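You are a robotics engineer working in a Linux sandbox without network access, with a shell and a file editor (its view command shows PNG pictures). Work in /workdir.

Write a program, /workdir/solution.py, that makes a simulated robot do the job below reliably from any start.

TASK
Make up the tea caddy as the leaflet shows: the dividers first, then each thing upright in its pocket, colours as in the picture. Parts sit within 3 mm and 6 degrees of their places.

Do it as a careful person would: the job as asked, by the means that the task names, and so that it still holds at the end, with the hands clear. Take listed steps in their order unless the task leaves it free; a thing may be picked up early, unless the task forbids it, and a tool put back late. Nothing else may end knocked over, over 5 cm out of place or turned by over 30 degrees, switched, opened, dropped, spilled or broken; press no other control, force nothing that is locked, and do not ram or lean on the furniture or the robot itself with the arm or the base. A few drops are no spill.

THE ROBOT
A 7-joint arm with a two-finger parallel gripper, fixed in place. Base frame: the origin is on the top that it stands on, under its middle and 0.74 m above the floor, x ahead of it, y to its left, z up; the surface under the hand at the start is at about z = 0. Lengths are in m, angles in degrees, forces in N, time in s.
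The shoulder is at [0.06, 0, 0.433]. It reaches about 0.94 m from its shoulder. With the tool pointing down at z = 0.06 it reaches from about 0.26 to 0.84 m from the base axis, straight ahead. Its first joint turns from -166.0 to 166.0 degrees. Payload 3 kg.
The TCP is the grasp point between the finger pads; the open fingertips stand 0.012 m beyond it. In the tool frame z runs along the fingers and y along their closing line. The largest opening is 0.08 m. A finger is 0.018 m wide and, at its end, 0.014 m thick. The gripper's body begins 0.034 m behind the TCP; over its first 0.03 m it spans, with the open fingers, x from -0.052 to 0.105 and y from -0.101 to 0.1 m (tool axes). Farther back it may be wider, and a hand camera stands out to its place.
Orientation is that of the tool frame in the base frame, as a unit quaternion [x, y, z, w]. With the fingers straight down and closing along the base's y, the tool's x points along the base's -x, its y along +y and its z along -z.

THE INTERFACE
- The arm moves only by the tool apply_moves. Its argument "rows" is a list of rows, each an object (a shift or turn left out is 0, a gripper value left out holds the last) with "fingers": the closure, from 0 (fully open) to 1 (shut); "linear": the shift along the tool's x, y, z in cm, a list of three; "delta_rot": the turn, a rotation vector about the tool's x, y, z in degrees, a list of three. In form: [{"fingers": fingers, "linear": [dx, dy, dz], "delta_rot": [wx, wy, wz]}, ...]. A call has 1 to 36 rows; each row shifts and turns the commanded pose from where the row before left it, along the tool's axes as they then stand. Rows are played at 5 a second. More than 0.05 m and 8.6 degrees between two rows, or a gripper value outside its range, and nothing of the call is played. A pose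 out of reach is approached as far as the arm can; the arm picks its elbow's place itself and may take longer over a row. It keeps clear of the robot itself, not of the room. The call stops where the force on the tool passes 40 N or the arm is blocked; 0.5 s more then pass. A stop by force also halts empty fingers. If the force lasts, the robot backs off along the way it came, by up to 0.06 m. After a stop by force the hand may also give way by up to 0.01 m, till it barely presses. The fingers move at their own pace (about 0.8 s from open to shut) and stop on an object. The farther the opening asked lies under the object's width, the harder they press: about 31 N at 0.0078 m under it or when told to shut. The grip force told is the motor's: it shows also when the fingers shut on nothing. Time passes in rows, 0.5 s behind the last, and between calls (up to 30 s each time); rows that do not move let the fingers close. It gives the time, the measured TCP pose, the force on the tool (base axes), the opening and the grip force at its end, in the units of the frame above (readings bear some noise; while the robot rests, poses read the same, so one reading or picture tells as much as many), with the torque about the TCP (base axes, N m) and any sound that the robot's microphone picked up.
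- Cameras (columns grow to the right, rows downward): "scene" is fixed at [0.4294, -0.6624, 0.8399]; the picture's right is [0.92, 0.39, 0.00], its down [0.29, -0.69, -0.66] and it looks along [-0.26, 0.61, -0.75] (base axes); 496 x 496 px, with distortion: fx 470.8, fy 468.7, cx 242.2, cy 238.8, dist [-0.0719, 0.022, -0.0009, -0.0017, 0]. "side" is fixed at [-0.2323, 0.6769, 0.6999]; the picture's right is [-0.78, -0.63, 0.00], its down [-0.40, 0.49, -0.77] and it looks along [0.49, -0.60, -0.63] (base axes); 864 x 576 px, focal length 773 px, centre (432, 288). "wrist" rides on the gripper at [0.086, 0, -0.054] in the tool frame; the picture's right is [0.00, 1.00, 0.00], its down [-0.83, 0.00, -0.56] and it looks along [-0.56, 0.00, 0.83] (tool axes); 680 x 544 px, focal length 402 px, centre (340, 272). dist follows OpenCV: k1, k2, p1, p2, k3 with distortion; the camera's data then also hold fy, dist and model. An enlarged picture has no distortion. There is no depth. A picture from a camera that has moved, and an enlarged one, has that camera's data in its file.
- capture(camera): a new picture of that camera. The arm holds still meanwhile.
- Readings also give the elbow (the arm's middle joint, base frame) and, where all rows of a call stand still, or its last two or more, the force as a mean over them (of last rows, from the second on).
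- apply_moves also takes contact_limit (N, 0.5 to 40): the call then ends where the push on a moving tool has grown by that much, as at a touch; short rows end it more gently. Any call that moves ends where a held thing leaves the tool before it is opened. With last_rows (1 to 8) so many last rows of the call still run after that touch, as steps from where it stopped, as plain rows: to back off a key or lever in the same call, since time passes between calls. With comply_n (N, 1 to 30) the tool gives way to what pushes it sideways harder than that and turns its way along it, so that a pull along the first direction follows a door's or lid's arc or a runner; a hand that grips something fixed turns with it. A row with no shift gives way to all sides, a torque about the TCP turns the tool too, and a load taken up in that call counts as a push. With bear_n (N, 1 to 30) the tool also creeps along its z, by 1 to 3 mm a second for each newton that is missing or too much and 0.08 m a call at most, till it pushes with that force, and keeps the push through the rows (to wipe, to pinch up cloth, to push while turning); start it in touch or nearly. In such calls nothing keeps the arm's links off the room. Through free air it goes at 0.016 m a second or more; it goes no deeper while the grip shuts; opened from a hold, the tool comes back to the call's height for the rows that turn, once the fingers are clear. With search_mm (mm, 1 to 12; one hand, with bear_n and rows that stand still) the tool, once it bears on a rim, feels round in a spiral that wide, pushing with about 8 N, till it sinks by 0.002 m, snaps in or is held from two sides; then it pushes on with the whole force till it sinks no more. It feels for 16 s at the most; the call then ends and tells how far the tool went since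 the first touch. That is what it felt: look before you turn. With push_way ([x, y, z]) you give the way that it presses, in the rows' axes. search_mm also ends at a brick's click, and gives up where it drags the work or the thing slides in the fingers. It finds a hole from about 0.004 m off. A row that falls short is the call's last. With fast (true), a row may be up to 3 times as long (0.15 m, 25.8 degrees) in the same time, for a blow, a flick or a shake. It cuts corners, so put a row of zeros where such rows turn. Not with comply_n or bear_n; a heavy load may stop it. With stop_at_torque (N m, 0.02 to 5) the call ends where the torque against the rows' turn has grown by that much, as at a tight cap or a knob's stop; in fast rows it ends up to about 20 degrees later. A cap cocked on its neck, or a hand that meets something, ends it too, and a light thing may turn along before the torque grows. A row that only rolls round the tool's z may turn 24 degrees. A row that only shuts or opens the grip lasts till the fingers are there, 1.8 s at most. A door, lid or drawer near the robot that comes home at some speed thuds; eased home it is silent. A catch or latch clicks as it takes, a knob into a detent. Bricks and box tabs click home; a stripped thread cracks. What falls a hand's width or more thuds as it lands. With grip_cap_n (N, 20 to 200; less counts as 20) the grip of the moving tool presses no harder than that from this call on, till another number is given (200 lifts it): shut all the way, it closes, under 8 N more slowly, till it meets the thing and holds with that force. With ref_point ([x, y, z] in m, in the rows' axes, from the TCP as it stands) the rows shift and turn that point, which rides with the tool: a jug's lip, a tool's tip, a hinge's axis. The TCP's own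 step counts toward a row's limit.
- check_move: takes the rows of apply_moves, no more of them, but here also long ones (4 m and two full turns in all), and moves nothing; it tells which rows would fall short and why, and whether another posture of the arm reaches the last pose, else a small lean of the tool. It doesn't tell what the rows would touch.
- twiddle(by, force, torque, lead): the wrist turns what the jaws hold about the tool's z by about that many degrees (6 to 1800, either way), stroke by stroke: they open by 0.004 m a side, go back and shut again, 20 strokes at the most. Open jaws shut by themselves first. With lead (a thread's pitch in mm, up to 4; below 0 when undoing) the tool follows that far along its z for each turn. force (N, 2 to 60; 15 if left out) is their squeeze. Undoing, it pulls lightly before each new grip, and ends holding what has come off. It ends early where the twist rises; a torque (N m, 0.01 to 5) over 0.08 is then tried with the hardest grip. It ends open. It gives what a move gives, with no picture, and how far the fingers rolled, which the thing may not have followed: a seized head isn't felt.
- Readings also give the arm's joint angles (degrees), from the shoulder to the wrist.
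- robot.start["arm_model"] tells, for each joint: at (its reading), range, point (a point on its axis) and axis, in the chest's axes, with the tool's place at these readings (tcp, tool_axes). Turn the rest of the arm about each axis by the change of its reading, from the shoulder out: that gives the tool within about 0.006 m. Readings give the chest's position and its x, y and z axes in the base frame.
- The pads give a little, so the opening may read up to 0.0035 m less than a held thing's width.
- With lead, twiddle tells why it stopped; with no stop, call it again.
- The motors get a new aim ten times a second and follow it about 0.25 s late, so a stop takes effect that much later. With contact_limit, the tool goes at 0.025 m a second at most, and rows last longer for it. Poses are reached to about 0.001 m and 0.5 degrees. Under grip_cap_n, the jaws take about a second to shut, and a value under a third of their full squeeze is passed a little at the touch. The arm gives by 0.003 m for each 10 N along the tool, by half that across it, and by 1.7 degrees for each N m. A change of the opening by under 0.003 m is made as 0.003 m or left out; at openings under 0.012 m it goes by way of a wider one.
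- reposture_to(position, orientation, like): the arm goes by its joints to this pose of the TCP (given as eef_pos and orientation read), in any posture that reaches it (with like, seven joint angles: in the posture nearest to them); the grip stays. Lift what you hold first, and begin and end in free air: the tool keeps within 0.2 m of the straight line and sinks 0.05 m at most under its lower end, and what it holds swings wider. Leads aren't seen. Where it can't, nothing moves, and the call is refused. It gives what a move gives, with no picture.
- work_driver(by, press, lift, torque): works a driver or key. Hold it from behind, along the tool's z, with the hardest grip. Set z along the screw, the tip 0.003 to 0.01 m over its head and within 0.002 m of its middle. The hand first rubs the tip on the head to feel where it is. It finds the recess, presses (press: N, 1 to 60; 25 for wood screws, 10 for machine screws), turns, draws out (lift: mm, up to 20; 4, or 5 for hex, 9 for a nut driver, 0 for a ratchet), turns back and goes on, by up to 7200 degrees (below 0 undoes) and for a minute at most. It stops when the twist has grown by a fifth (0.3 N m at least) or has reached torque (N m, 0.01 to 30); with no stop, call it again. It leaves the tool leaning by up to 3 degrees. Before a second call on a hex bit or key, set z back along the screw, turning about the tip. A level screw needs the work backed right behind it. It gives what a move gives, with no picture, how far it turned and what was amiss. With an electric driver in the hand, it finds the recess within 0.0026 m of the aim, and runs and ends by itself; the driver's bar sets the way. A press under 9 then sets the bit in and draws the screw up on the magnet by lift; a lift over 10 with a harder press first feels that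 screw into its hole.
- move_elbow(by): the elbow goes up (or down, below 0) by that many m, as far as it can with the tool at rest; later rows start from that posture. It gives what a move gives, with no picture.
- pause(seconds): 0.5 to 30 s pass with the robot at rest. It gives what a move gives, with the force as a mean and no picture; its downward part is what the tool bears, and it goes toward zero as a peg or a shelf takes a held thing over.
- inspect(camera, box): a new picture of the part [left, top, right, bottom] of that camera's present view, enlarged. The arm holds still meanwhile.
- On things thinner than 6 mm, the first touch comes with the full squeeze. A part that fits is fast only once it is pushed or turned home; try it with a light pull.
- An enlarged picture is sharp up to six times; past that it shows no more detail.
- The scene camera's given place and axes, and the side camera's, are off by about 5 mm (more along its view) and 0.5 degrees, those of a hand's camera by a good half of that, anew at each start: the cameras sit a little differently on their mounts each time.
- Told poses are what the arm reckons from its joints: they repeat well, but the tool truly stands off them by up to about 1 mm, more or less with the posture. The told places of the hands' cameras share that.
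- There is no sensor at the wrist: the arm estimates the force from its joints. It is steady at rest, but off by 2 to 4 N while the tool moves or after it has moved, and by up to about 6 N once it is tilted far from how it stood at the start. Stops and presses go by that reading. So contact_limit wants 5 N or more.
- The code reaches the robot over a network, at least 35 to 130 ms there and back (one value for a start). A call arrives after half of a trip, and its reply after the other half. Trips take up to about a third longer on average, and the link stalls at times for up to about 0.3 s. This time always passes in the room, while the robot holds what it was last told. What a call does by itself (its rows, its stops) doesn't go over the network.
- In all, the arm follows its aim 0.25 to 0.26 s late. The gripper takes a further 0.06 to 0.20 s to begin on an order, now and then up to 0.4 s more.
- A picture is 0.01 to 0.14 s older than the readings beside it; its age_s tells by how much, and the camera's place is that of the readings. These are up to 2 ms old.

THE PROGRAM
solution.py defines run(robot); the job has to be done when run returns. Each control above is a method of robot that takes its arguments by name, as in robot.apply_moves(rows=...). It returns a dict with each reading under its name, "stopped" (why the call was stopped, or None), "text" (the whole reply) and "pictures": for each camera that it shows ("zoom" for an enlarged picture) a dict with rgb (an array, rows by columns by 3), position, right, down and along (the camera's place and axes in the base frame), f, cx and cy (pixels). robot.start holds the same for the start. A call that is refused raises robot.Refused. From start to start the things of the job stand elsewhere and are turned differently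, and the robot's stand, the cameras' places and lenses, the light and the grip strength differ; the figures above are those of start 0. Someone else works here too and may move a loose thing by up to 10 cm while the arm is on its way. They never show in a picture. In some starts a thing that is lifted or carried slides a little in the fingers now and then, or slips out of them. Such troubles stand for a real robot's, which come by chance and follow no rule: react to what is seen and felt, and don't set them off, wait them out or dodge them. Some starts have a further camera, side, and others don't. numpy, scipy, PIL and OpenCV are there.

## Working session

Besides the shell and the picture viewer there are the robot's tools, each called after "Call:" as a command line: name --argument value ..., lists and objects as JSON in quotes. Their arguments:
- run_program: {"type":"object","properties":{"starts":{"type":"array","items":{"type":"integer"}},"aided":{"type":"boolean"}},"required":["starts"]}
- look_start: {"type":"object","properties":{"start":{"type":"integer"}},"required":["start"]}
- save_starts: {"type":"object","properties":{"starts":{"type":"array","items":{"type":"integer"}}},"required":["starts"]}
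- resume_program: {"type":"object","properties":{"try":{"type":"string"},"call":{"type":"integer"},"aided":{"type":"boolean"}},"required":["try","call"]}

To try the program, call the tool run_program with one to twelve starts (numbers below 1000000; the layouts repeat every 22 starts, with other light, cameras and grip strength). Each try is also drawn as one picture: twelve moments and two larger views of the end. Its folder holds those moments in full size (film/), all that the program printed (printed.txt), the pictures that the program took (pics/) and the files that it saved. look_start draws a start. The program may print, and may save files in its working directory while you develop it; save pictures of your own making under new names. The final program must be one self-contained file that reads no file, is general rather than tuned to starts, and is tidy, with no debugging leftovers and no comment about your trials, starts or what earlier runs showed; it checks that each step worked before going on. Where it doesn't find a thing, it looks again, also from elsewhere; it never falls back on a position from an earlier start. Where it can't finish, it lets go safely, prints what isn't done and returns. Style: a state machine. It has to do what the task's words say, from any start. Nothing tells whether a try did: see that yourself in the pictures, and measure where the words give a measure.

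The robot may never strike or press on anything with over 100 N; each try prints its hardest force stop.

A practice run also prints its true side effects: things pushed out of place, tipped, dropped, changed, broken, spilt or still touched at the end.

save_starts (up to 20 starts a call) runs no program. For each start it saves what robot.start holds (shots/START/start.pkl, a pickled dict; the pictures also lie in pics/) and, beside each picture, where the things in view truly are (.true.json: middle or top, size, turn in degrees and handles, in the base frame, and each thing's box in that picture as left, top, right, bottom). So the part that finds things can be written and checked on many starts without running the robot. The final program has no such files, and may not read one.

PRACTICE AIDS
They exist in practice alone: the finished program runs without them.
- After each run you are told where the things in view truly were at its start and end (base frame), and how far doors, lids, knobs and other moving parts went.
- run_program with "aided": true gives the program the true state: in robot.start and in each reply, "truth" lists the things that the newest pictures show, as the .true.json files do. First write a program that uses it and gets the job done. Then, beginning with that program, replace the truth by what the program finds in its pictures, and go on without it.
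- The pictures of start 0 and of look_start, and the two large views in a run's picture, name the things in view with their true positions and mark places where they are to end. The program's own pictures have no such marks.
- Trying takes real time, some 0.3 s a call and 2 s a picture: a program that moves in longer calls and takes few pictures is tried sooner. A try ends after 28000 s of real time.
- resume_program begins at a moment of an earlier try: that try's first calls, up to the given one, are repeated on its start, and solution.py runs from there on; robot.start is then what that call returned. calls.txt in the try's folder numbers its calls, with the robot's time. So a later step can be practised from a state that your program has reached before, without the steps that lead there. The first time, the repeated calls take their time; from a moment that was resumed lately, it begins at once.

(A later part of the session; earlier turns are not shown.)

```bash
cd /workdir; cat src/30_vision.py src/40_detect.py
```

```text
# ------------------------------------------------------------ edge fitting

MOUNT = frame(CAMERA_AT, turn(1, -34.2) @ turn(2, 90))
CHROMA_GAIN = 2.0
FAINT_EDGE = 0.1


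def finger_solids(gap, margin=0.0):
    """The fingers in the tool frame: each has a straight tip and a slanting shank."""
    solids = []
    for side in (-1, 1):
        solids.append(Solid(frame((0, side * (gap + FINGER_THICKNESS) / 2, 0.003)),
                            np.array([0.009, 0.007, 0.009]) + margin))
        solids.append(Solid(frame((0, side * (gap / 2 + 0.0135), -0.021), turn(0, side * 23)),
                            np.array([0.0105, 0.0075, 0.019]) + margin))
    return solids


def placed(pose, solids):
    return [Solid(pose @ solid.pose, solid.half, solid.round) for solid in solids]


def hidden(eye, points, solids):
    """Which points have one of the solids between them and the eye."""
    blocked = np.zeros(len(points), bool)
    if not len(points):
        return blocked
    axis = unit(points.mean(0) - eye)
    cone = np.arccos(np.clip((unit(points - eye) @ axis).min(), -1, 1))
    middles = np.array([solid.pose[:3, 3] for solid in solids]) - eye
    sizes = np.linalg.norm([solid.half for solid in solids], axis=1) / np.linalg.norm(middles, axis=1)
    near = np.arccos(np.clip(unit(middles) @ axis, -1, 1)) < cone + np.where(sizes < 1, np.arcsin(sizes.clip(0, 1)), 4)
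    for solid in compress(solids, near):
        back = inverse(solid.pose)
        start = moved(back, eye)
        ray = moved(back, points) - start
        ray[np.abs(ray) < 1e-9] = 1e-9
        half = np.maximum(np.asarray(solid.half) - 0.8 * MM, 0.2 * MM)
        low, high = (-half - start) / ray, (half - start) / ray
        enter, leave = np.minimum(low, high).max(1), np.maximum(low, high).min(1)
        if solid.round:
            square = (ray[:, :2] ** 2).sum(1)
            middle = -(ray[:, :2] @ start[:2]) / square
            reach = np.sqrt(np.maximum(middle ** 2 - (start[:2] @ start[:2] - half[0] ** 2) / square, 0))
            enter, leave = np.maximum(enter, middle - reach), np.minimum(leave, middle + reach)
        blocked |= (enter < leave) & (enter < 1) & (leave > 0)
    return blocked


class View:
    """A picture of the hand camera, with the tool pose that it was taken from."""

    def __init__(self, picture, tool, gap, mount):
        self.image = np.ascontiguousarray(picture["rgb"]).astype(np.float32)
        self.vivid = CHROMA_GAIN * self.image - (CHROMA_GAIN - 1) * self.image.mean(2, keepdims=True)
        self.focal = picture["f"]
        self.centre = np.array([picture["cx"], picture["cy"]]) - 0.5
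        self.size = np.array(self.image.shape[1::-1])
        self.tool, self.gap, self.mount = tool, gap, mount
        self.load = []

    @property
    def camera(self):
        return self.tool @ self.mount

    @cached_property
    def features(self):
        return Features(self)

    def project(self, points):
        """Pixels and depths."""
        local = moved(inverse(self.camera), points)
        depth = np.maximum(local[..., 2], 1e-3)
        return self.focal * local[..., :2] / depth[..., None] + self.centre, depth

    def sample(self, pixels):
        return cv2.remap(self.vivid, pixels.astype(np.float32), None, cv2.INTER_LINEAR, None, cv2.BORDER_REPLICATE)

    def sees(self, points, solids=(), margin=1.5 * MM):
        pixels, depth = self.project(points)
        seen = ((pixels > 3) & (pixels < self.size - 4)).all(1) & (depth > 0.02)
        fingers = placed(self.tool, finger_solids(self.gap, margin))
        seen[seen] = ~hidden(self.camera[:3, 3], points[seen], fingers + self.load + list(solids))
        return seen


def edges_of(shape, pose, eye):
    """Points, directions and lengths of the edges, with the outlines that barrels show from the eye."""
    points, tangents, lengths = [shape.points], [shape.tangents], [shape.lengths]
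    local = moved(inverse(pose), eye)
    away = np.hypot(local[0], local[1])
    for radius, foot, top in shape.barrels:
        heights = np.arange(foot + 3 * MM, top - 2 * MM, 4 * MM)
        if away < 1.3 * radius or not len(heights):
            continue
        for side in (-1, 1):
            angle = np.arctan2(local[1], local[0]) + side * np.arccos(radius / away)
            points.append(radius * np.array([np.cos(angle), np.sin(angle), 0]) + np.outer(heights, Z))
            tangents.append(np.tile(Z, (len(heights), 1)))
            lengths.append(np.full(len(heights), 4 * MM))
    return moved(pose, np.vstack(points)), np.vstack(tangents) @ pose[:3, :3].T, np.concatenate(lengths)


class Trace:
    """The picture's contrast across each edge point of a shape that a view should show."""

    STEP = 0.5

    def __init__(self, view, shape, pose, others, reach):
        camera = view.camera
        points, tangents, lengths = edges_of(shape, pose, camera[:3, 3])
        seen = view.sees(points, placed(pose, shape.solids) + list(others))
        sight = unit(points - camera[:3, 3])
        plane = np.cross(sight, tangents)
        seen &= np.linalg.norm(plane, axis=1) > 0.3
        self.points, self.tangents, self.lengths = points[seen], tangents[seen], lengths[seen]
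        self.count = len(self.points)
        if not self.count:
            return
        plane, (pixels, depth) = plane[seen], view.project(self.points)
        local = plane @ camera[:3, :3]
        across = unit(local[:, :2])
        self.scale = view.focal / depth
        self.slope = plane / np.linalg.norm(local[:, :2], axis=1, keepdims=True) * self.scale[:, None]
        span = int(np.clip(reach * np.median(self.scale), 3, 70) / self.STEP)
        self.offsets = np.arange(-span, span + 1) * self.STEP
        wide = np.arange(-span - 2, span + 3) * self.STEP
        line = pixels[:, None] + wide[:, None] * across[:, None]
        along = (across[:, ::-1] * (1, -1) * (0.3 * self.lengths * self.scale)[:, None])[:, None]
        profile = sum(view.sample(line + k * along) for k in (-1, -0.5, 0, 0.5, 1)) / 5
        profile = ndimage.gaussian_filter1d(profile, 1.0, axis=1)
        self.step = np.linalg.norm(profile[:, 3:-1] - profile[:, 1:-3], axis=2)
        light = ndimage.uniform_filter1d(profile.mean(2), 9, axis=1)[:, 2:-2]
        contrast = self.step / (light + 18)
        self.evidence = contrast ** 2 / (contrast ** 2 + FAINT_EDGE ** 2)
        self.pixels, self.across = pixels, across

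    def peaks(self):
        """The places of the contrast's maxima, and how much each is worth."""
        left, middle, right = self.step[:, :-2], self.step[:, 1:-1], self.step[:, 2:]
        top = (middle >= left) & (middle > right)
        between = 0.5 * (left - right) / np.minimum(left - 2 * middle + right, -1e-6)
        rank = middle / np.maximum(ndimage.maximum_filter1d(middle, 11, axis=1), 1e-6)
        return self.offsets[1:-1] + self.STEP * np.where(top, between, 0), self.evidence[:, 1:-1] * top * rank ** 2

    def lever(self, pivot):
        """How the edge points move across their edges when they are shifted, or turned about a pivot."""
        return np.hstack([self.slope, np.cross(self.points - pivot, self.slope)])

    def support(self):
        """For each edge point, how clearly the picture has an edge right there."""
        places, worth = self.peaks()
        return (worth * np.exp(-0.5 * (places / np.hypot(0.9, 0.5 * MM * self.scale)[:, None]) ** 2)).max(1)


def nudged(pose, six):
    """A pose shifted, and turned about its own origin, in the base axes."""
    return frame(pose[:3, 3] + six[:3], Rotation.from_rotvec(six[3:]).as_matrix() @ pose[:3, :3])


def nudge_between(start, end):
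    return np.r_[end[:3, 3] - start[:3, 3], Rotation.from_matrix(end[:3, :3] @ start[:3, :3].T).as_rotvec()]


def doubt(shift, rise, tilt, spin):
    """The covariance of a nudge, from its spreads in mm and degrees."""
    return np.diag(np.r_[np.array([shift, shift, rise]) * MM, np.radians([tilt, tilt, spin])] ** 2)


@dataclass
class Sighting:
    """A pose fitted to one picture, with the normal equations of a further nudge."""
    view: View
    pose: np.ndarray
    normal: np.ndarray
    moment: np.ndarray
    support: float
    length: float


def best_nudge(trace, lever, prior):
    """Searches the three most doubtful ways that a shape may have moved for the most contrast."""
    root = np.linalg.cholesky(prior)
    _, sizes, ways = np.linalg.svd(lever @ root / np.sqrt(trace.count), full_matrices=False)
    steps = np.clip(np.ceil(2.2 * sizes[:3]), 1, (13, 11, 8)).astype(int)
    grid = lattice(*(np.linspace(-2.5, 2.5, 2 * n + 1) for n in steps))
    grid = grid[np.linalg.norm(grid, axis=1) < 2.8]
    nudges = grid @ ways[:3] @ root.T
    blur = max(0.6, 0.4 * (2.5 * sizes[:3] / steps).max()) / trace.STEP
    places, worth = trace.peaks()
    evidence = ndimage.gaussian_filter1d(worth, blur, axis=1) * blur * 2.5
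    index = np.clip(np.rint((nudges @ lever.T - places[0, 0]) / trace.STEP).astype(int), 0, worth.shape[1] - 1)
    score = np.minimum(evidence, 1)[np.arange(trace.count), index] @ trace.lengths / trace.lengths.sum()
    return nudges[np.argmax(score - 0.012 * (grid ** 2).sum(1))]


def fit(view, shape, guess, prior, others=()):
    """Fits a shape to a picture, near a guess whose covariance is the prior."""
    pose, stiffness = guess, np.linalg.inv(prior)
    spread = np.sqrt(np.diag(prior))
    reach = 3 * (spread[:3].max() + spread[3:].max() * shape.size.max() / 2)
    for widths in ((), (2.5, 1.8, 1.3), (1.3, 1, 0.8), (0.8, 0.8)):
        trace = Trace(view, shape, pose, others, 3 * MM if widths else reach)
        if trace.count < 8:
            return Sighting(view, guess, np.zeros((6, 6)), np.zeros(6), 0.0, 0.0)
        lever, (places, worth) = trace.lever(pose[:3, 3]), trace.peaks()
        change = np.zeros(6) if widths else best_nudge(trace, lever, prior)
        unit_error = np.hypot(0.7, 0.3 * MM * trace.scale)
        for width in widths:
            nearness = np.exp(-0.5 * ((places - (lever @ change)[:, None]) / (width * unit_error)[:, None]) ** 2)
            rows, best = np.arange(trace.count), (worth * nearness).argmax(1)
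            weighted = lever.T * (worth * nearness)[rows, best] / unit_error ** 2
            normal, moment = weighted @ lever, weighted @ places[rows, best]
            change = np.linalg.solve(normal + stiffness, moment + stiffness @ nudge_between(pose, guess))
        pose = nudged(pose, change)
    weights = (trace.tangents @ pose[:3, :2]) ** 2 * trace.lengths[:, None]
    found = (worth * nearness).max(1)
    overall = found @ trace.lengths / trace.lengths.sum()
    weakest = ((found @ weights + 4 * MM * overall) / (weights.sum(0) + 4 * MM)).min()
    support = (overall + weakest) / 2
    return Sighting(view, pose, normal, moment - normal @ change, support, trace.lengths.sum())


def carried_along(origin, pose):
    """How a pose is nudged when it rides on a frame that is nudged about an origin."""
    out = np.eye(6)
    out[:3, 3:] = np.cross(np.eye(3), pose[:3, 3] - origin).T
    return out


def adjust(mount, sightings, poses, priors):
    """The camera's mount and the things' poses that agree best with the sightings of each thing."""
    views = list({id(s.view): s.view for group in sightings for s in group}.values())
    blocks = [doubt(3, 5, 0.35, 0.35)] + list(priors) + [doubt(0.4, 0.4, 0.05, 0.05)] * len(views)
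    stiffness = linalg.block_diag(*map(np.linalg.inv, blocks))
    change, terms = np.zeros(len(stiffness)), []
    for index, (group, pose) in enumerate(zip(sightings, poses)):
        for seen in group:
            camera, link = seen.view.camera, np.zeros((6, len(change)))
            link[:, :6] = -carried_along(camera[:3, 3], pose) @ np.kron(np.eye(2), camera[:3, :3])
            link[:, 6 + 6 * index:][:, :6] = np.eye(6)
            link[:, 6 + 6 * (len(poses) + views.index(seen.view)):][:, :6] = -carried_along(camera[:3, 3], pose)
            terms.append((seen, link, nudge_between(pose, seen.pose)))
    for tolerance in (1e6, 1000, 300, 100, 50, 50):
        normal, moment = stiffness.copy(), np.zeros(len(change))
        for seen, link, offset in terms:
            miss = link @ change - offset
            trust = 1 / (1 + miss @ seen.normal @ miss / tolerance)
            normal += trust * link.T @ seen.normal @ link
            moment += trust * link.T @ (seen.normal @ offset + seen.moment)
        change = np.linalg.solve(normal, moment)
    nudges = change.reshape(-1, 6)
    return mount @ twist(nudges[0]), [nudged(pose, six) for pose, six in zip(poses, nudges[1:])]


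# --------------------------------------------------------------- detection

@dataclass(frozen=True)
class Colour:
    hue: float
    spread: float
    saturation: tuple

    def matches(self, hsv):
        low, high = self.saturation
        return (np.abs(wrapped(hsv[..., 0] - self.hue)) <= self.spread) & (hsv[..., 1] >= low) & (hsv[..., 1] <= high)


RED, YELLOW, GOLD = Colour(3, 14, (0.3, 1)), Colour(47, 13, (0.35, 1)), Colour(41, 13, (0.25, 1))
GREEN, TEAL = Colour(116, 25, (0.2, 1)), Colour(168, 22, (0.18, 1))
BLUE, PURPLE = Colour(220, 13, (0.25, 1)), Colour(290, 35, (0.07, 1))
BROWN, BAMBOO = Colour(22, 16, (0.1, 1)), Colour(36, 15, (0.17, 1))
WHITE, ANY = Colour(0, 180, (0, 0.35)), Colour(0, 180, (0, 1))
TRAY = 4 * MM


class Features:
    """What a search needs of a view: colours, straight lines and the directions of edges."""

    def __init__(self, view):
        self.view, self.masks = view, {}
        self.hsv = cv2.cvtColor(cv2.GaussianBlur(view.image, (0, 0), 0.8), cv2.COLOR_RGB2HSV)
        self.free = np.ones(self.hsv.shape[:2], np.uint8)
        for solid in placed(view.tool, finger_solids(view.gap, 2 * MM)):
            corners = view.project(moved(solid.pose, lattice(*[(-h, h) for h in solid.half])))[0]
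            cv2.fillConvexPoly(self.free, cv2.convexHull(corners.astype(np.int32)), 0)
        self.free[[0, -1]] = self.free[:, [0, -1]] = 0

    @cached_property
    def grain(self):
        """Per pixel, a number whose angle is twice the gradient's and whose size nears 1 on a clear edge."""
        smooth = cv2.GaussianBlur(self.view.vivid, (0, 0), 0.8)
        slope = (cv2.Sobel(smooth, -1, 1, 0) + 1j * cv2.Sobel(smooth, -1, 0, 1)) / 8
        doubled = (slope ** 2).sum(2)
        doubled /= np.abs(doubled) + (0.08 * (cv2.blur(smooth.mean(2), (5, 5)) + 18)) ** 2
        return ndimage.gaussian_filter(doubled, 0.7) * self.free

    @cached_property
    def segments(self):
        shades = [(16 * np.sqrt(self.view.vivid[..., channel].clip(0, 250))).astype(np.uint8) for channel in (0, 2)]
        found = [cv2.createLineSegmentDetector().detect(shade)[0] for shade in shades]
        return np.vstack([np.empty((0, 2, 2))] + [ends.reshape(-1, 2, 2) for ends in found if ends is not None])

    def mask(self, colour):
        if colour not in self.masks:
            self.masks[colour] = colour.matches(self.hsv) * self.free
        return self.masks[colour]

    def ground(self, pixels, height):
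        """Where the rays of these pixels meet a level plane."""
        camera = self.view.camera
        rays = (pixels - self.view.centre) / self.view.focal @ camera[:3, :2].T + camera[:3, 2]
        return camera[:2, 3] + rays[..., :2] * (camera[2, 3] - height) / np.maximum(-rays[..., 2:], 0.05)

    def guesses(self, shape, colour, foot):
        """Rows of x, y and yaw that put a side of the shape on a line, or its round top on its colour."""
        if not shape.sides:
            rows, columns = np.nonzero(self.mask(colour)[::2, ::2])
            return np.c_[self.ground(2.0 * np.c_[columns, rows], foot + shape.size[2]), np.zeros(len(rows))]
        out = []
        for side in shape.sides:
            span, ends = side[1] - side[0], self.ground(self.segments, foot + side[0, 2])
            ends = np.vstack([ends, ends[:, ::-1]])
            run, length = ends[:, 1] - ends[:, 0], np.linalg.norm(span)
            spare = length - np.linalg.norm(run, axis=1)
            slides = np.arange(-length / 2, length / 2, max(2.5 * MM, length / 80))
            fitting = (spare > -0.15 * length) & (spare < 0.75 * length) & (length > 0.01)
            which, slide = np.nonzero((np.abs(slides) < np.abs(spare)[:, None] / 2 + 4 * MM) & fitting[:, None])
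            yaws = np.degrees(np.arctan2(run[which, 1], run[which, 0]) - np.arctan2(span[1], span[0]))
            middles = ends[which].mean(1) + unit(run[which]) * slides[slide, None]
            out.append(np.c_[middles - (turn(2, yaws) @ side.mean(0))[:, :2], yaws])
        return np.vstack(out)

    def pixels(self, guesses, points):
        """Where a shape's points show for each guess, as complex numbers."""
        yaws, (x, y, z) = np.radians(guesses[:, 2]), points.T
        terms = np.c_[guesses[:, :2], np.cos(yaws), np.sin(yaws), np.ones(len(yaws))].astype(np.float32)
        back, none = inverse(self.view.camera)[:3], np.zeros(len(points))
        one = none + 1
        world = np.array([[one, none, none, none], [none, one, none, none], [x, y, none, none],
                          [-y, x, none, none], [none, none, z, one]])
        across, down, depth = terms @ np.einsum("ij,tjp->itp", back, world).astype(np.float32)
        return (across + 1j * down) * (self.view.focal / np.maximum(depth, 1e-3)) + complex(*self.view.centre)

    def index(self, pixels):
        width, height = self.view.size
        return (pixels.imag + 0.5).clip(0, height - 1).astype(int), (pixels.real + 0.5).clip(0, width - 1).astype(int)

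    def coloured(self, guesses, points, colour):
        """For each guess, the share of these points that have the colour."""
        index = self.index(self.pixels(guesses, points))
        return self.mask(colour)[index].sum(1) / np.maximum(self.free[index].sum(1), 0.5 * len(points))

    def candidates(self, shape, colour, foot, allowed, count=3):
        """The poses, among the allowed, at which the picture looks most like the shape."""
        guesses = self.guesses(shape, colour, foot)
        points, tangents = shape.points + foot * Z, shape.tangents
        score = self.coloured(guesses, shape.skin + foot * Z, colour)
        upper = (shape.points[:, 2] > 0.35 * shape.size[2]) | (shape is LEAFLET)
        for axis, least in enumerate((0.55, 0.12)):
            guesses, score = guesses[score > least], score[score > least]
            group = np.flatnonzero(upper & (np.abs(tangents[:, axis]) > 0.45))
            group = group[::max(1, len(group) // 14)]
            pixels = self.pixels(guesses, points[group])
            along = np.conj(self.pixels(guesses, points[group] + 2 * MM * tangents[group]) - pixels)
            index = self.index(pixels)
            match = -(self.grain[index] * along ** 2).real / (np.abs(along) ** 2 + 1e-6)
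            score *= 0.1 + np.maximum(match.sum(1), 0) / np.maximum(self.free[index].sum(1), 0.6 * len(group))
        order = np.argsort(-score)[:5000]
        guesses, out = guesses[order[(score[order] > 0.05) & allowed(guesses[order, :2])]], []
        while len(guesses) and len(out) < count:
            out.append(flat(*guesses[0, :2], foot, guesses[0, 2]))
            guesses = guesses[np.linalg.norm(guesses[:, :2] - guesses[0, :2], axis=1) > 0.012]
        return out


def credit(sighting, shape, colour):
    """How much a sighting speaks for the thing being there; below 0 it speaks against it."""
    features, skin = sighting.view.features, moved(sighting.pose, shape.skin)
    index = features.index(features.pixels(np.zeros((1, 3)), skin))
    shown = features.free[index]
    share = features.mask(colour)[index].sum() / max(shown.sum(), 1)
    weight = min(1, 2.5 * sighting.length / shape.lengths.sum(), 2 * shown.mean())
    return (sighting.support * min(1, share / 0.85) - 0.35) * weight


def facing(sighting, shape, others):
    """Above 0 if the shape's gaps show where the sighting has them, below 0 if they show on the other side."""
    view, axis, total = sighting.view, shape.gap_axis, 0.0
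    for gap in shape.gaps:
        strip = gap + np.array([-1, 0, 1])[:, None, None] * SLOT_WIDTH * MM * axis
        spots = moved(sighting.pose, np.vstack([strip, strip * (1 - 2 * axis)]))
        if view.sees(spots.reshape(-1, 3), placed(sighting.pose, shape.solids) + others).all():
            colours = view.sample(view.project(spots)[0]).mean(1).reshape(2, 3, 3)
            here, opposite = np.linalg.norm(np.diff(colours, axis=1), axis=2).min(1)
            total += (here - opposite) / (colours.mean() + 18)
    return total


def detect(views, shape, colour, others, allowed, drift):
    """The places where the views may show a thing, the best first, each as its credit and its sightings.

    The drift is how many mm the views may disagree by.
    """
    found = []
    for view in views:
        for pose in view.features.candidates(shape, colour, TRAY / 2, allowed):
            if any(distance(pose, group[0].pose)[0] < (drift + 3) * MM for _, group in found):
                continue
            first = fit(view, shape, pose, doubt(2, 2, 0.2, 2), others)
            if credit(first, shape, colour) > 0 and allowed(first.pose[None, :2, 3])[0]:
                group = [first] + [fit(other, shape, first.pose, doubt(drift, 2, 0.2, 1), others)
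                                   for other in views if other is not view]
                credits = np.array([credit(sighting, shape, colour) for sighting in group])
                found.append((credits.sum(), list(compress(group, credits > 0))))
    return sorted(found, key=lambda entry: -entry[0])
```

```bash
cd /workdir; cat src/50_plan.py src/60_parts.py src/70_arm.py
```

```text
# ---------------------------------------------------------------- planning

TABLE = Solid(flat(0, 0, TRAY - 0.5), (3, 3, 0.5))
ROBOT = [STAND, MAST] + TRUNK
TALLEST_PART = 0.074
ROUTE_MARGIN = 0.018
CARRY_HEIGHT = 0.095
JOINT_WEIGHT = np.array([0.6, 0.8, 0.6, 0.6, 0.7, 0.7, 0.25])


@dataclass(eq=False)
class Grip:
    """A tool pose in a part's frame, with the openings that go with it."""
    tool: np.ndarray
    ready: float
    asked: float
    held: float
    loose: float
    cost: float


def grips(spots, yaws, leans, held, ready, loose, asked=0.0, cost=0.0):
    """Grips at spots of a part; places and openings in mm."""
    openings = np.array([ready, asked, held, loose]) * MM
    return [Grip(pointing_down(np.array(spot) * MM, yaw, lean), *openings, cost + 4 * max(lean, -1.5 * lean))
            for spot in spots for yaw in yaws for lean in leans]


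ALL_ROUND, LENGTHWISE, CROSSWISE = range(0, 360, 15), (90, -90), (0, 180)
LEANS = (0, 12, -12, 24, -22, 34)
GRIPS = {
    LONG_DIVIDER: grips([(0, 0, 22)], CROSSWISE, LEANS, 4.2, 26, 18),
    SHORT_DIVIDER: grips([(-9, 0, 22)], CROSSWISE, LEANS, 4.2, 26, 18),
    BLOCK: grips([(0, 0, 36)], LENGTHWISE, LEANS[:3], 38.2, 56, 52)
    + grips([(0, 0, 37)], CROSSWISE, LEANS[:3], 47, 64, 56, cost=60),
    POD: grips([(0, 0, 33)], ALL_ROUND, LEANS + (45,), 32.5, 48, 42)
    + grips([(0, 0, 37.5)], ALL_ROUND, LEANS, 32.5, 44, 42, cost=100),
    CARTON: grips([(0, 0, 58)], CROSSWISE, LEANS, 47, 64, 56)
    + grips([(0, 0, 65)], LENGTHWISE, LEANS, 30, 44, 38, cost=120),
    POT: grips([(0, 0, 43)], LENGTHWISE, LEANS[:3], 73.6, 56, 62, asked=80)
    + grips([(52, 0, 43), (-52, 0, 43)], LENGTHWISE, LEANS[:3], 3.9, 20, 14, cost=200),
    LID: grips([(0, 0, 27)], range(0, 360, 30), LEANS[:4], 17, 36, 28),
    CUP: grips([(0, 0, 60)], ALL_ROUND, LEANS, 55.5, 74, 64)
    + grips([(0, 0, 65)], ALL_ROUND, LEANS, 55.5, 70, 64, cost=40)
    + [grip for yaw in ALL_ROUND for side in (-1, 1)
       for grip in grips([turn(2, yaw) @ (0, side * 26.7, 62)], [yaw], LEANS[:4], 3, 20, 12, cost=200)],
    CADDY: grips([(0, 64, 32), (0, -64, 32)], CROSSWISE, LEANS, 8.8, 30, 24),
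}


def joint_distance(a, b):
    return np.linalg.norm((a - b) * JOINT_WEIGHT, axis=-1)


def turns_of(shape):
    """The turns about its upright axis that leave a shape as it was."""
    return [flat(0, 0, 0, yaw) for yaw in (range(0, 360, shape.period) if shape.period else ALL_ROUND)]


def surface_points(solids, step):
    points = []
    for solid in solids:
        local = box_points(-np.array(solid.half), solid.half, step)
        if solid.round:
            local[:, :2] *= np.minimum(1, solid.half[0] / (np.hypot(local[:, 0], local[:, 1]) + 1e-9))[:, None]
        points.append(moved(solid.pose, local))
    return np.vstack(points)


@cache
def finger_points(opening):
    return surface_points(finger_solids(opening), 4.5 * MM)


def hand_cost(pose, opening, obstacles, own):
    """What it costs to bring the hand straight down to a pose; infinite where it would touch something."""
    near = [solid for solid in obstacles + ROBOT if solid.gap(pose[:3, 3]) < 0.17]
    fingers = least_gap(near + [TABLE], moved(pose, finger_points(opening))).min()
    body = moved(pose, HAND_BODY)
    body = least_gap(near + own + [TABLE], np.vstack([body, body + 0.04 * Z])).min()
    if fingers < 1.5 * MM or body < 4.5 * MM:
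        return np.inf
    return 25 * max(7 - fingers / MM, 0) + 6 * max(20 - body / MM, 0)


@dataclass(eq=False)
class Station:
    """A tool pose with the pose above it, and the postures up there that can go down to it."""
    pose: np.ndarray
    above: np.ndarray
    postures: np.ndarray
    costs: np.ndarray

    def nearest(self, joints, count):
        """The best postures to go to from these joint angles, and what each costs."""
        costs = self.costs + joint_distance(self.postures, joints)
        order = np.argsort(costs)[:count]
        return self.postures[order], costs[order]


class Site:
    """The surroundings of one place where the hand is to work."""

    def __init__(self, obstacles, own, tall, foot):
        self.obstacles, self.own, self.tall = obstacles, own, tall
        self.rise = max(CARRY_HEIGHT - foot, 0.06)
        self.known = {}

    def station(self, pose, opening):
        key = (opening, *pose.round(4).flat)
            self.known[key] = self.work_out(pose, opening)

    def work_out(self, pose, opening):
        cost = hand_cost(pose, opening, self.obstacles, self.own)
        if np.isinf(cost):
            return None
        above = shifted(pose, self.rise * Z)
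        postures, costs = good_postures([above, pose], self.tall)
        return Station(pose, above, postures, costs + cost) if len(costs) else None


def best_transfer(options, start, target, turns, pick, put, joints):
    """The grip, station and postures that take a part from its start pose to its target most easily."""
    best = (np.inf, None)
    for grip in sorted(options, key=lambda option: option.cost):
        if grip.cost + 60 > best[0]:
            break
        first = pick.station(start @ grip.tool, grip.ready)
        if first is None:
            continue
        costs = grip.cost + first.costs + 0.2 * joint_distance(first.postures, joints)
        if costs.min() > best[0]:
            continue
        for second in filter(None, (put.station(target @ spin @ grip.tool, grip.loose) for spin in turns)):
            between = joint_distance(first.postures[:, None], second.postures)
            totals = costs + (between + second.costs).min(1)
            if totals.min() < best[0]:
                best = (totals.min(), (grip, replace(first, costs=totals)))
    return best[1]


def route(start, goal, tall, load, most_tilt, attempt=0):
    """Postures to pass between two postures, such that the hand and its load stay clear; None if there are none."""
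    points = np.vstack([HAND_OUTLINE, load])
    ends = Postures([start, goal])
    upright = ends.rotation[0].T @ Z
    least_up = min(np.cos(np.radians(most_tilt)), (ends.rotation[1] @ upright)[2] - 0.1)
    shares = np.linspace(0, 1, 14)

    def room(joints):
        arm = Postures(joints.reshape(-1, 7))
        world = arm.on_tool(points)
        gaps = np.minimum(least_gap(tall + ROBOT, world), world[..., 2] - TALLEST_PART).min(1)
        gaps = np.minimum(gaps, arm.link_gap(tall) + 0.008)
        return np.where((arm.rotation @ upright)[:, 2] > least_up, gaps, -1).reshape(joints.shape[:-1])

    def clear(first, last):
        gaps = room(np.atleast_2d(first)[:, None] + shares[:, None] * np.atleast_2d(last - first)[:, None])
        near_ends = np.minimum(gaps[:, :1] + 0.05 * shares, gaps[:, -1:] + 0.05 * (1 - shares)) - 2 * MM
        return (gaps >= np.minimum(ROUTE_MARGIN, near_ends)).all(1)

    if attempt < 2 and clear(start, goal)[0]:
        return []
    random, leaving, arriving = np.random.default_rng(attempt), np.empty((0, 7)), np.empty((0, 7))
    for scatter in (6, 12, 20, 30):
        vias = start + random.uniform(0, 1, (120, 1)) * (goal - start)
        vias = vias + scatter * (random.normal(size=vias.shape) - (0, 0.5, 0, 0.3, 0, 0, 0))
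        vias = vias[(Postures(vias).slack() > 3) & (room(vias) > ROUTE_MARGIN + 4 * MM)]
        vias = vias[np.argsort(joint_distance(start, vias) + joint_distance(vias, goal))][:50]
        if not len(vias):
            continue
        out, back = clear(start, vias), clear(vias, goal)
        if (out & back).any():
            return [vias[out & back][0]]
        leaving, arriving = np.vstack([leaving, vias[out][:3]]), np.vstack([arriving, vias[back][:3]])
    for via in leaving if len(arriving) else ():
        onward = arriving[clear(via, arriving)]
        if len(onward):
            return [via, onward[0]]
    return None


def looking_down(camera, yaw, lean):
    """The tool pose that has the camera at a place."""
    pose = pointing_down((0, 0, 0), yaw, lean)
    return shifted(pose, np.asarray(camera) - pose[:3, :3] @ CAMERA_AT)


# ------------------------------------------------------------------ things

BACK_ROW, FRONT_ROW = 34.75, -27.25
LID_PLUG = 5.0
SURE_CREDIT, LEAST_CREDIT = 0.5, 0.25
CLEAR_FACING = 0.5


@dataclass(eq=False)
class Thing:
    """Something on the table.  A part has a place in the frame of its holder, so deep under the holder's rim."""
    name: str
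    shape: Shape
    colour: Colour
    holder: "Thing" = None
    place: np.ndarray = None
    depth: float = 0.0
    loose_pose: np.ndarray = None
    seat: np.ndarray = None
    last_seen: np.ndarray = None
    facing: float = 0.0
    setbacks: int = 0
    bad_grips: list = field(default_factory=list)

    @property
    def seated(self):
        return self.seat is not None

    @property
    def pose(self):
        """Where it is, if that is known; a seated part rides with its holder."""
        if not self.seated:
            return self.loose_pose
        return None if self.holder.pose is None else self.holder.pose @ self.seat

    @pose.setter
    def pose(self, pose):
        if self.seated:
            self.seat = inverse(self.holder.pose) @ pose
        else:
            self.loose_pose = pose

    @property
    def solids(self):
        return [] if self.pose is None else placed(self.pose, self.shape.solids)

    @property
    def facing_known(self):
        return not self.shape.gaps or self.facing >= CLEAR_FACING

    def rides_on(self, other):
        return self.seated and (self.holder is other or self.holder.rides_on(other))

    def lose(self):
        self.last_seen = self.last_seen if self.pose is None else self.pose[:3, 3]
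        self.loose_pose, self.seat, self.facing = None, None, 0.0

    def settle(self):
        """Counts the part as seated if it lies close enough to its place, in any of its alike turns."""
        offset = inverse(self.holder.pose @ self.place) @ self.pose
        left = wrapped(yaw_of(offset), self.shape.period) if self.shape.period else 0
        offset = offset @ flat(0, 0, 0, left - yaw_of(offset))
        shift, angle = distance(offset, np.eye(4))
        if shift < 2.6 * MM and angle < 4:
            self.seat = self.place @ offset
        return self.seated


def leaflet_steps(caddy):
    """The parts, grouped by the leaflet's steps."""
    def part(name, shape, colour, x, y, z=FLOOR, yaw=0.0, holder=caddy):
        return Thing(name, shape, colour, holder, flat(x * MM, y * MM, z * MM, yaw), holder.shape.size[2] - z * MM)

    block = part("pod block", BLOCK, BROWN, 0, BACK_ROW)
    pot = part("sugar pot", POT, WHITE, 0, FRONT_ROW)
    return [[part("long divider", LONG_DIVIDER, BAMBOO, 0, SLOT_Y)],
            [part("left divider", SHORT_DIVIDER, BAMBOO, -SLOT_X, 0, yaw=90),
             part("right divider", SHORT_DIVIDER, BAMBOO, SLOT_X, 0, yaw=90)],
            [block],
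            [part(f"{name} pod", POD, colour, x, 0, HOLE_FLOOR, holder=block) for name, colour, x in
             (("purple", PURPLE, 0), ("gold", GOLD, -HOLE_PITCH), ("teal", TEAL, HOLE_PITCH))],
            [part(f"{name} carton", CARTON, colour, x, BACK_ROW) for name, colour, x in
             (("red", RED, -108.7), ("yellow", YELLOW, -76.8), ("blue", BLUE, 108.7), ("green", GREEN, 76.8))],
            [pot],
            [part("lid", LID, BAMBOO, 0, 0, 40 - LID_PLUG, holder=pot)],
            [part("left cup", CUP, WHITE, -92.75, FRONT_ROW), part("right cup", CUP, WHITE, 92.75, FRONT_ROW)]]


class Table:
    """What is known of the things on the table."""

    def __init__(self):
        self.caddy = Thing("caddy", CADDY, BROWN)
        self.leaflet = Thing("leaflet", LEAFLET, ANY)
        self.tub = Thing("tub", TUB, TEAL)
        self.steps = leaflet_steps(self.caddy)
        self.parts = [part for step in self.steps for part in step]
        self.by_size = sorted(self.parts, key=lambda part: -part.shape.size.prod())
        self.things = [self.caddy, self.leaflet, self.tub] + self.parts
        self.free_spots = []

    def solids(self, *left_out):
        return [solid for thing in self.things if thing not in left_out for solid in thing.solids]

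    def tall(self):
        """What stands higher than the parts do; until the leaflet is found, it may be anywhere."""
        return self.leaflet.solids or [Solid(flat(1.4, 0, 0.1), (1, 1, 0.17))]

    def site(self, part, pose):
        return Site(self.solids(part), placed(pose, part.shape.solids), self.tall(), pose[2, 3])

    def note_free_spot(self, part):
        """Keeps the spot that a part is lifted from, as one that is known to be flat."""
        if part.shape not in (LONG_DIVIDER, SHORT_DIVIDER) and tilt_of(part.pose) < 1 and part.pose[2, 3] < 7 * MM:
            self.free_spots.append(part.pose[:3, 3])

    def spots_for(self, part):
        """Poses at which a part may be set down, those with the most room first."""
        spots = np.reshape(self.free_spots, (-1, 3))
        room = np.minimum(least_gap(self.solids(part), spots + 0.02 * Z), STAND.gap(spots + 0.07 * Z) - 0.06)
        order = [index for index in np.argsort(-room) if room[index] > np.hypot(*part.shape.size[:2]) / 2 + 0.01]
        return [flat(*spots[index], yaw_of(part.pose) + yaw) for index in order
                for yaw in ((0, 90) if part.shape.period else (0,))]

    def sight(self, thing, view, prior):
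        return fit(view, thing.shape, thing.pose, prior, self.solids(thing))

    def note_facing(self, thing, sightings):
        """Gathers evidence of which way round a thing stands, and turns its pose if that is wrong."""
        thing.facing += sum(facing(sighting, thing.shape, self.solids(thing)) for sighting in sightings)
        if thing.facing < 0:
            thing.pose, thing.facing = thing.pose @ flat(0, 0, 0, 180), -thing.facing

    def discover(self, thing, views, least_credit, drift=2):
        """Looks for a thing, in the free space that the views show."""
        others = self.solids(thing)

        def allowed(spots):
            reach = np.hypot(*spots.T)
            return (reach > 0.12) & (reach < 0.9) & (least_gap(others, np.c_[spots, np.full(len(spots), 0.008)]) > 0.004)

        found = detect(views, thing.shape, thing.colour, others, allowed, drift)
        if not found or found[0][0] < least_credit:
            return False
        thing.pose = max(found[0][1], key=lambda sighting: sighting.support * sighting.length).pose
        return True

    def refine(self, things, views, mount, spread):
        """Fits the things to all the views at once, and returns the camera's mount that goes with that."""
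        for shift in (spread, 1):
            groups = [[self.sight(thing, view, doubt(shift, 2, 0.3, 0.4 * shift)) for view in views] for thing in things]
            groups = [[seen for seen in group if seen.support > 0.35 and seen.length > 0.06] for group in groups]
            level = [flat(*thing.pose[:2, 3], 0 if thing is self.caddy else TRAY / 2, yaw_of(thing.pose))
                     for thing in things]
            priors = [doubt(8, 0.7 if thing is self.caddy else 2, 0.15, 2) for thing in things]
            mount, poses = adjust(mount, groups, level, priors)
            for thing, pose in zip(things, poses):
                thing.pose = pose
            for view in views:
                view.mount = mount
        return mount


# --------------------------------------------------------------------- arm

LEAST_ROW = 3 * MM
TOUCH = 8.0
NO_LOAD = np.empty((0, 3))


def row_between(start, end):
    step = inverse(start) @ end
    return {"linear": (100 * step[:3, 3]).tolist(),
            "delta_rot": Rotation.from_matrix(step[:3, :3]).as_rotvec(degrees=True).tolist()}


class Arm:
    """The robot's controls.  Its pose is kept in the same reckoning as that of the hand camera."""

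    def __init__(self, robot):
        self.robot, self.mount, self.bias = robot, MOUNT, np.zeros(3)
        self.read(robot.start)

    def read(self, reply):
        self.pose = frame(reply["eef_pos"] + self.bias, Rotation.from_quat(reply["orientation"]).as_matrix())
        self.joints = np.array(reply["joint angles"], float)
        self.gap, self.stopped = reply["finger_gap"], bool(reply.get("stopped"))

    def call(self, control, **arguments):
        """Whether a moving control ran to its end."""
        self.stopped = False
        try:
            self.read(control(**arguments))
        except self.robot.Refused:
            return False
        return not self.stopped

    def look(self):
        picture = self.robot.capture(camera="wrist")["pictures"]["wrist"]
        axes = np.column_stack([picture["right"], picture["down"], picture["along"]])
        tool = frame(picture["position"], Rotation.from_matrix(axes).as_matrix()) @ inverse(MOUNT)
        self.bias = self.bias + tool[:3, 3] - self.pose[:3, 3]
        self.pose = tool
        return View(picture, tool, self.gap, self.mount)

    def set_gap(self, gap):
        fingers = float(np.clip(1 - gap / WIDEST, 0, 1))
        return self.call(self.robot.apply_moves, rows=[{"fingers": fingers}, {}])

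    def go(self, goal, step=0.02, touch=None):
        """Moves straight to a pose, or up to a touch.  The arm ignores tiny rows, so those go by way of a hop."""
        length, angle = distance(self.pose, goal)
        count = int(min(36, np.ceil(max(length / step, angle / 5))))
        if length < LEAST_ROW:
            path = [nudged(self.pose, nudge_between(self.pose, shifted(goal, 1.3 * LEAST_ROW * Z)) * share)
                    for share in np.linspace(0, 1, count + 2)[1:]] + [goal]
        else:
            path = [nudged(self.pose, nudge_between(self.pose, goal) * share) for share in np.linspace(0, 1, count + 1)[1:]]
        rows = [row_between(a, b) for a, b in pairwise([self.pose] + path)]
        limit = {"contact_limit": touch} if touch else {}
        return self.call(self.robot.apply_moves, rows=rows, **limit) and distance(self.pose, goal)[0] < 3 * MM

    def rise_to(self, height):
        return height < self.pose[2, 3] + LEAST_ROW or self.go(shifted(self.pose, (height - self.pose[2, 3]) * Z))

    def follow(self, postures):
        """Goes through postures by the joints, in hops that are short enough to keep to the planned way."""
        for start, end in pairwise([self.joints] + postures):
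            for share in np.linspace(0, 1, int(joint_distance(start, end) / 75) + 2)[1:]:
                joints = start + share * (end - start)
                pose = Postures(joints).pose()
                if not self.call(self.robot.reposture_to, position=(pose[:3, 3] - self.bias).tolist(),
                                 orientation=Rotation.from_matrix(pose[:3, :3]).as_quat().tolist(), like=joints.tolist()):
                    return False
        return True

    def swing(self, station, tall, load=NO_LOAD, most_tilt=180):
        """Brings the tool above a station, in the best of its postures that a clear route leads to."""
        for attempt, rank in enumerate((0, 1, 0, 3, 0, 6)):
            posture = station.nearest(self.joints, rank + 1)[0][-1]
            vias = route(self.joints, posture, tall, load, most_tilt, attempt)
            if vias is not None and self.follow(vias + [posture]):
                return self.go(station.above)
            if self.stopped:
                break
        return False
```

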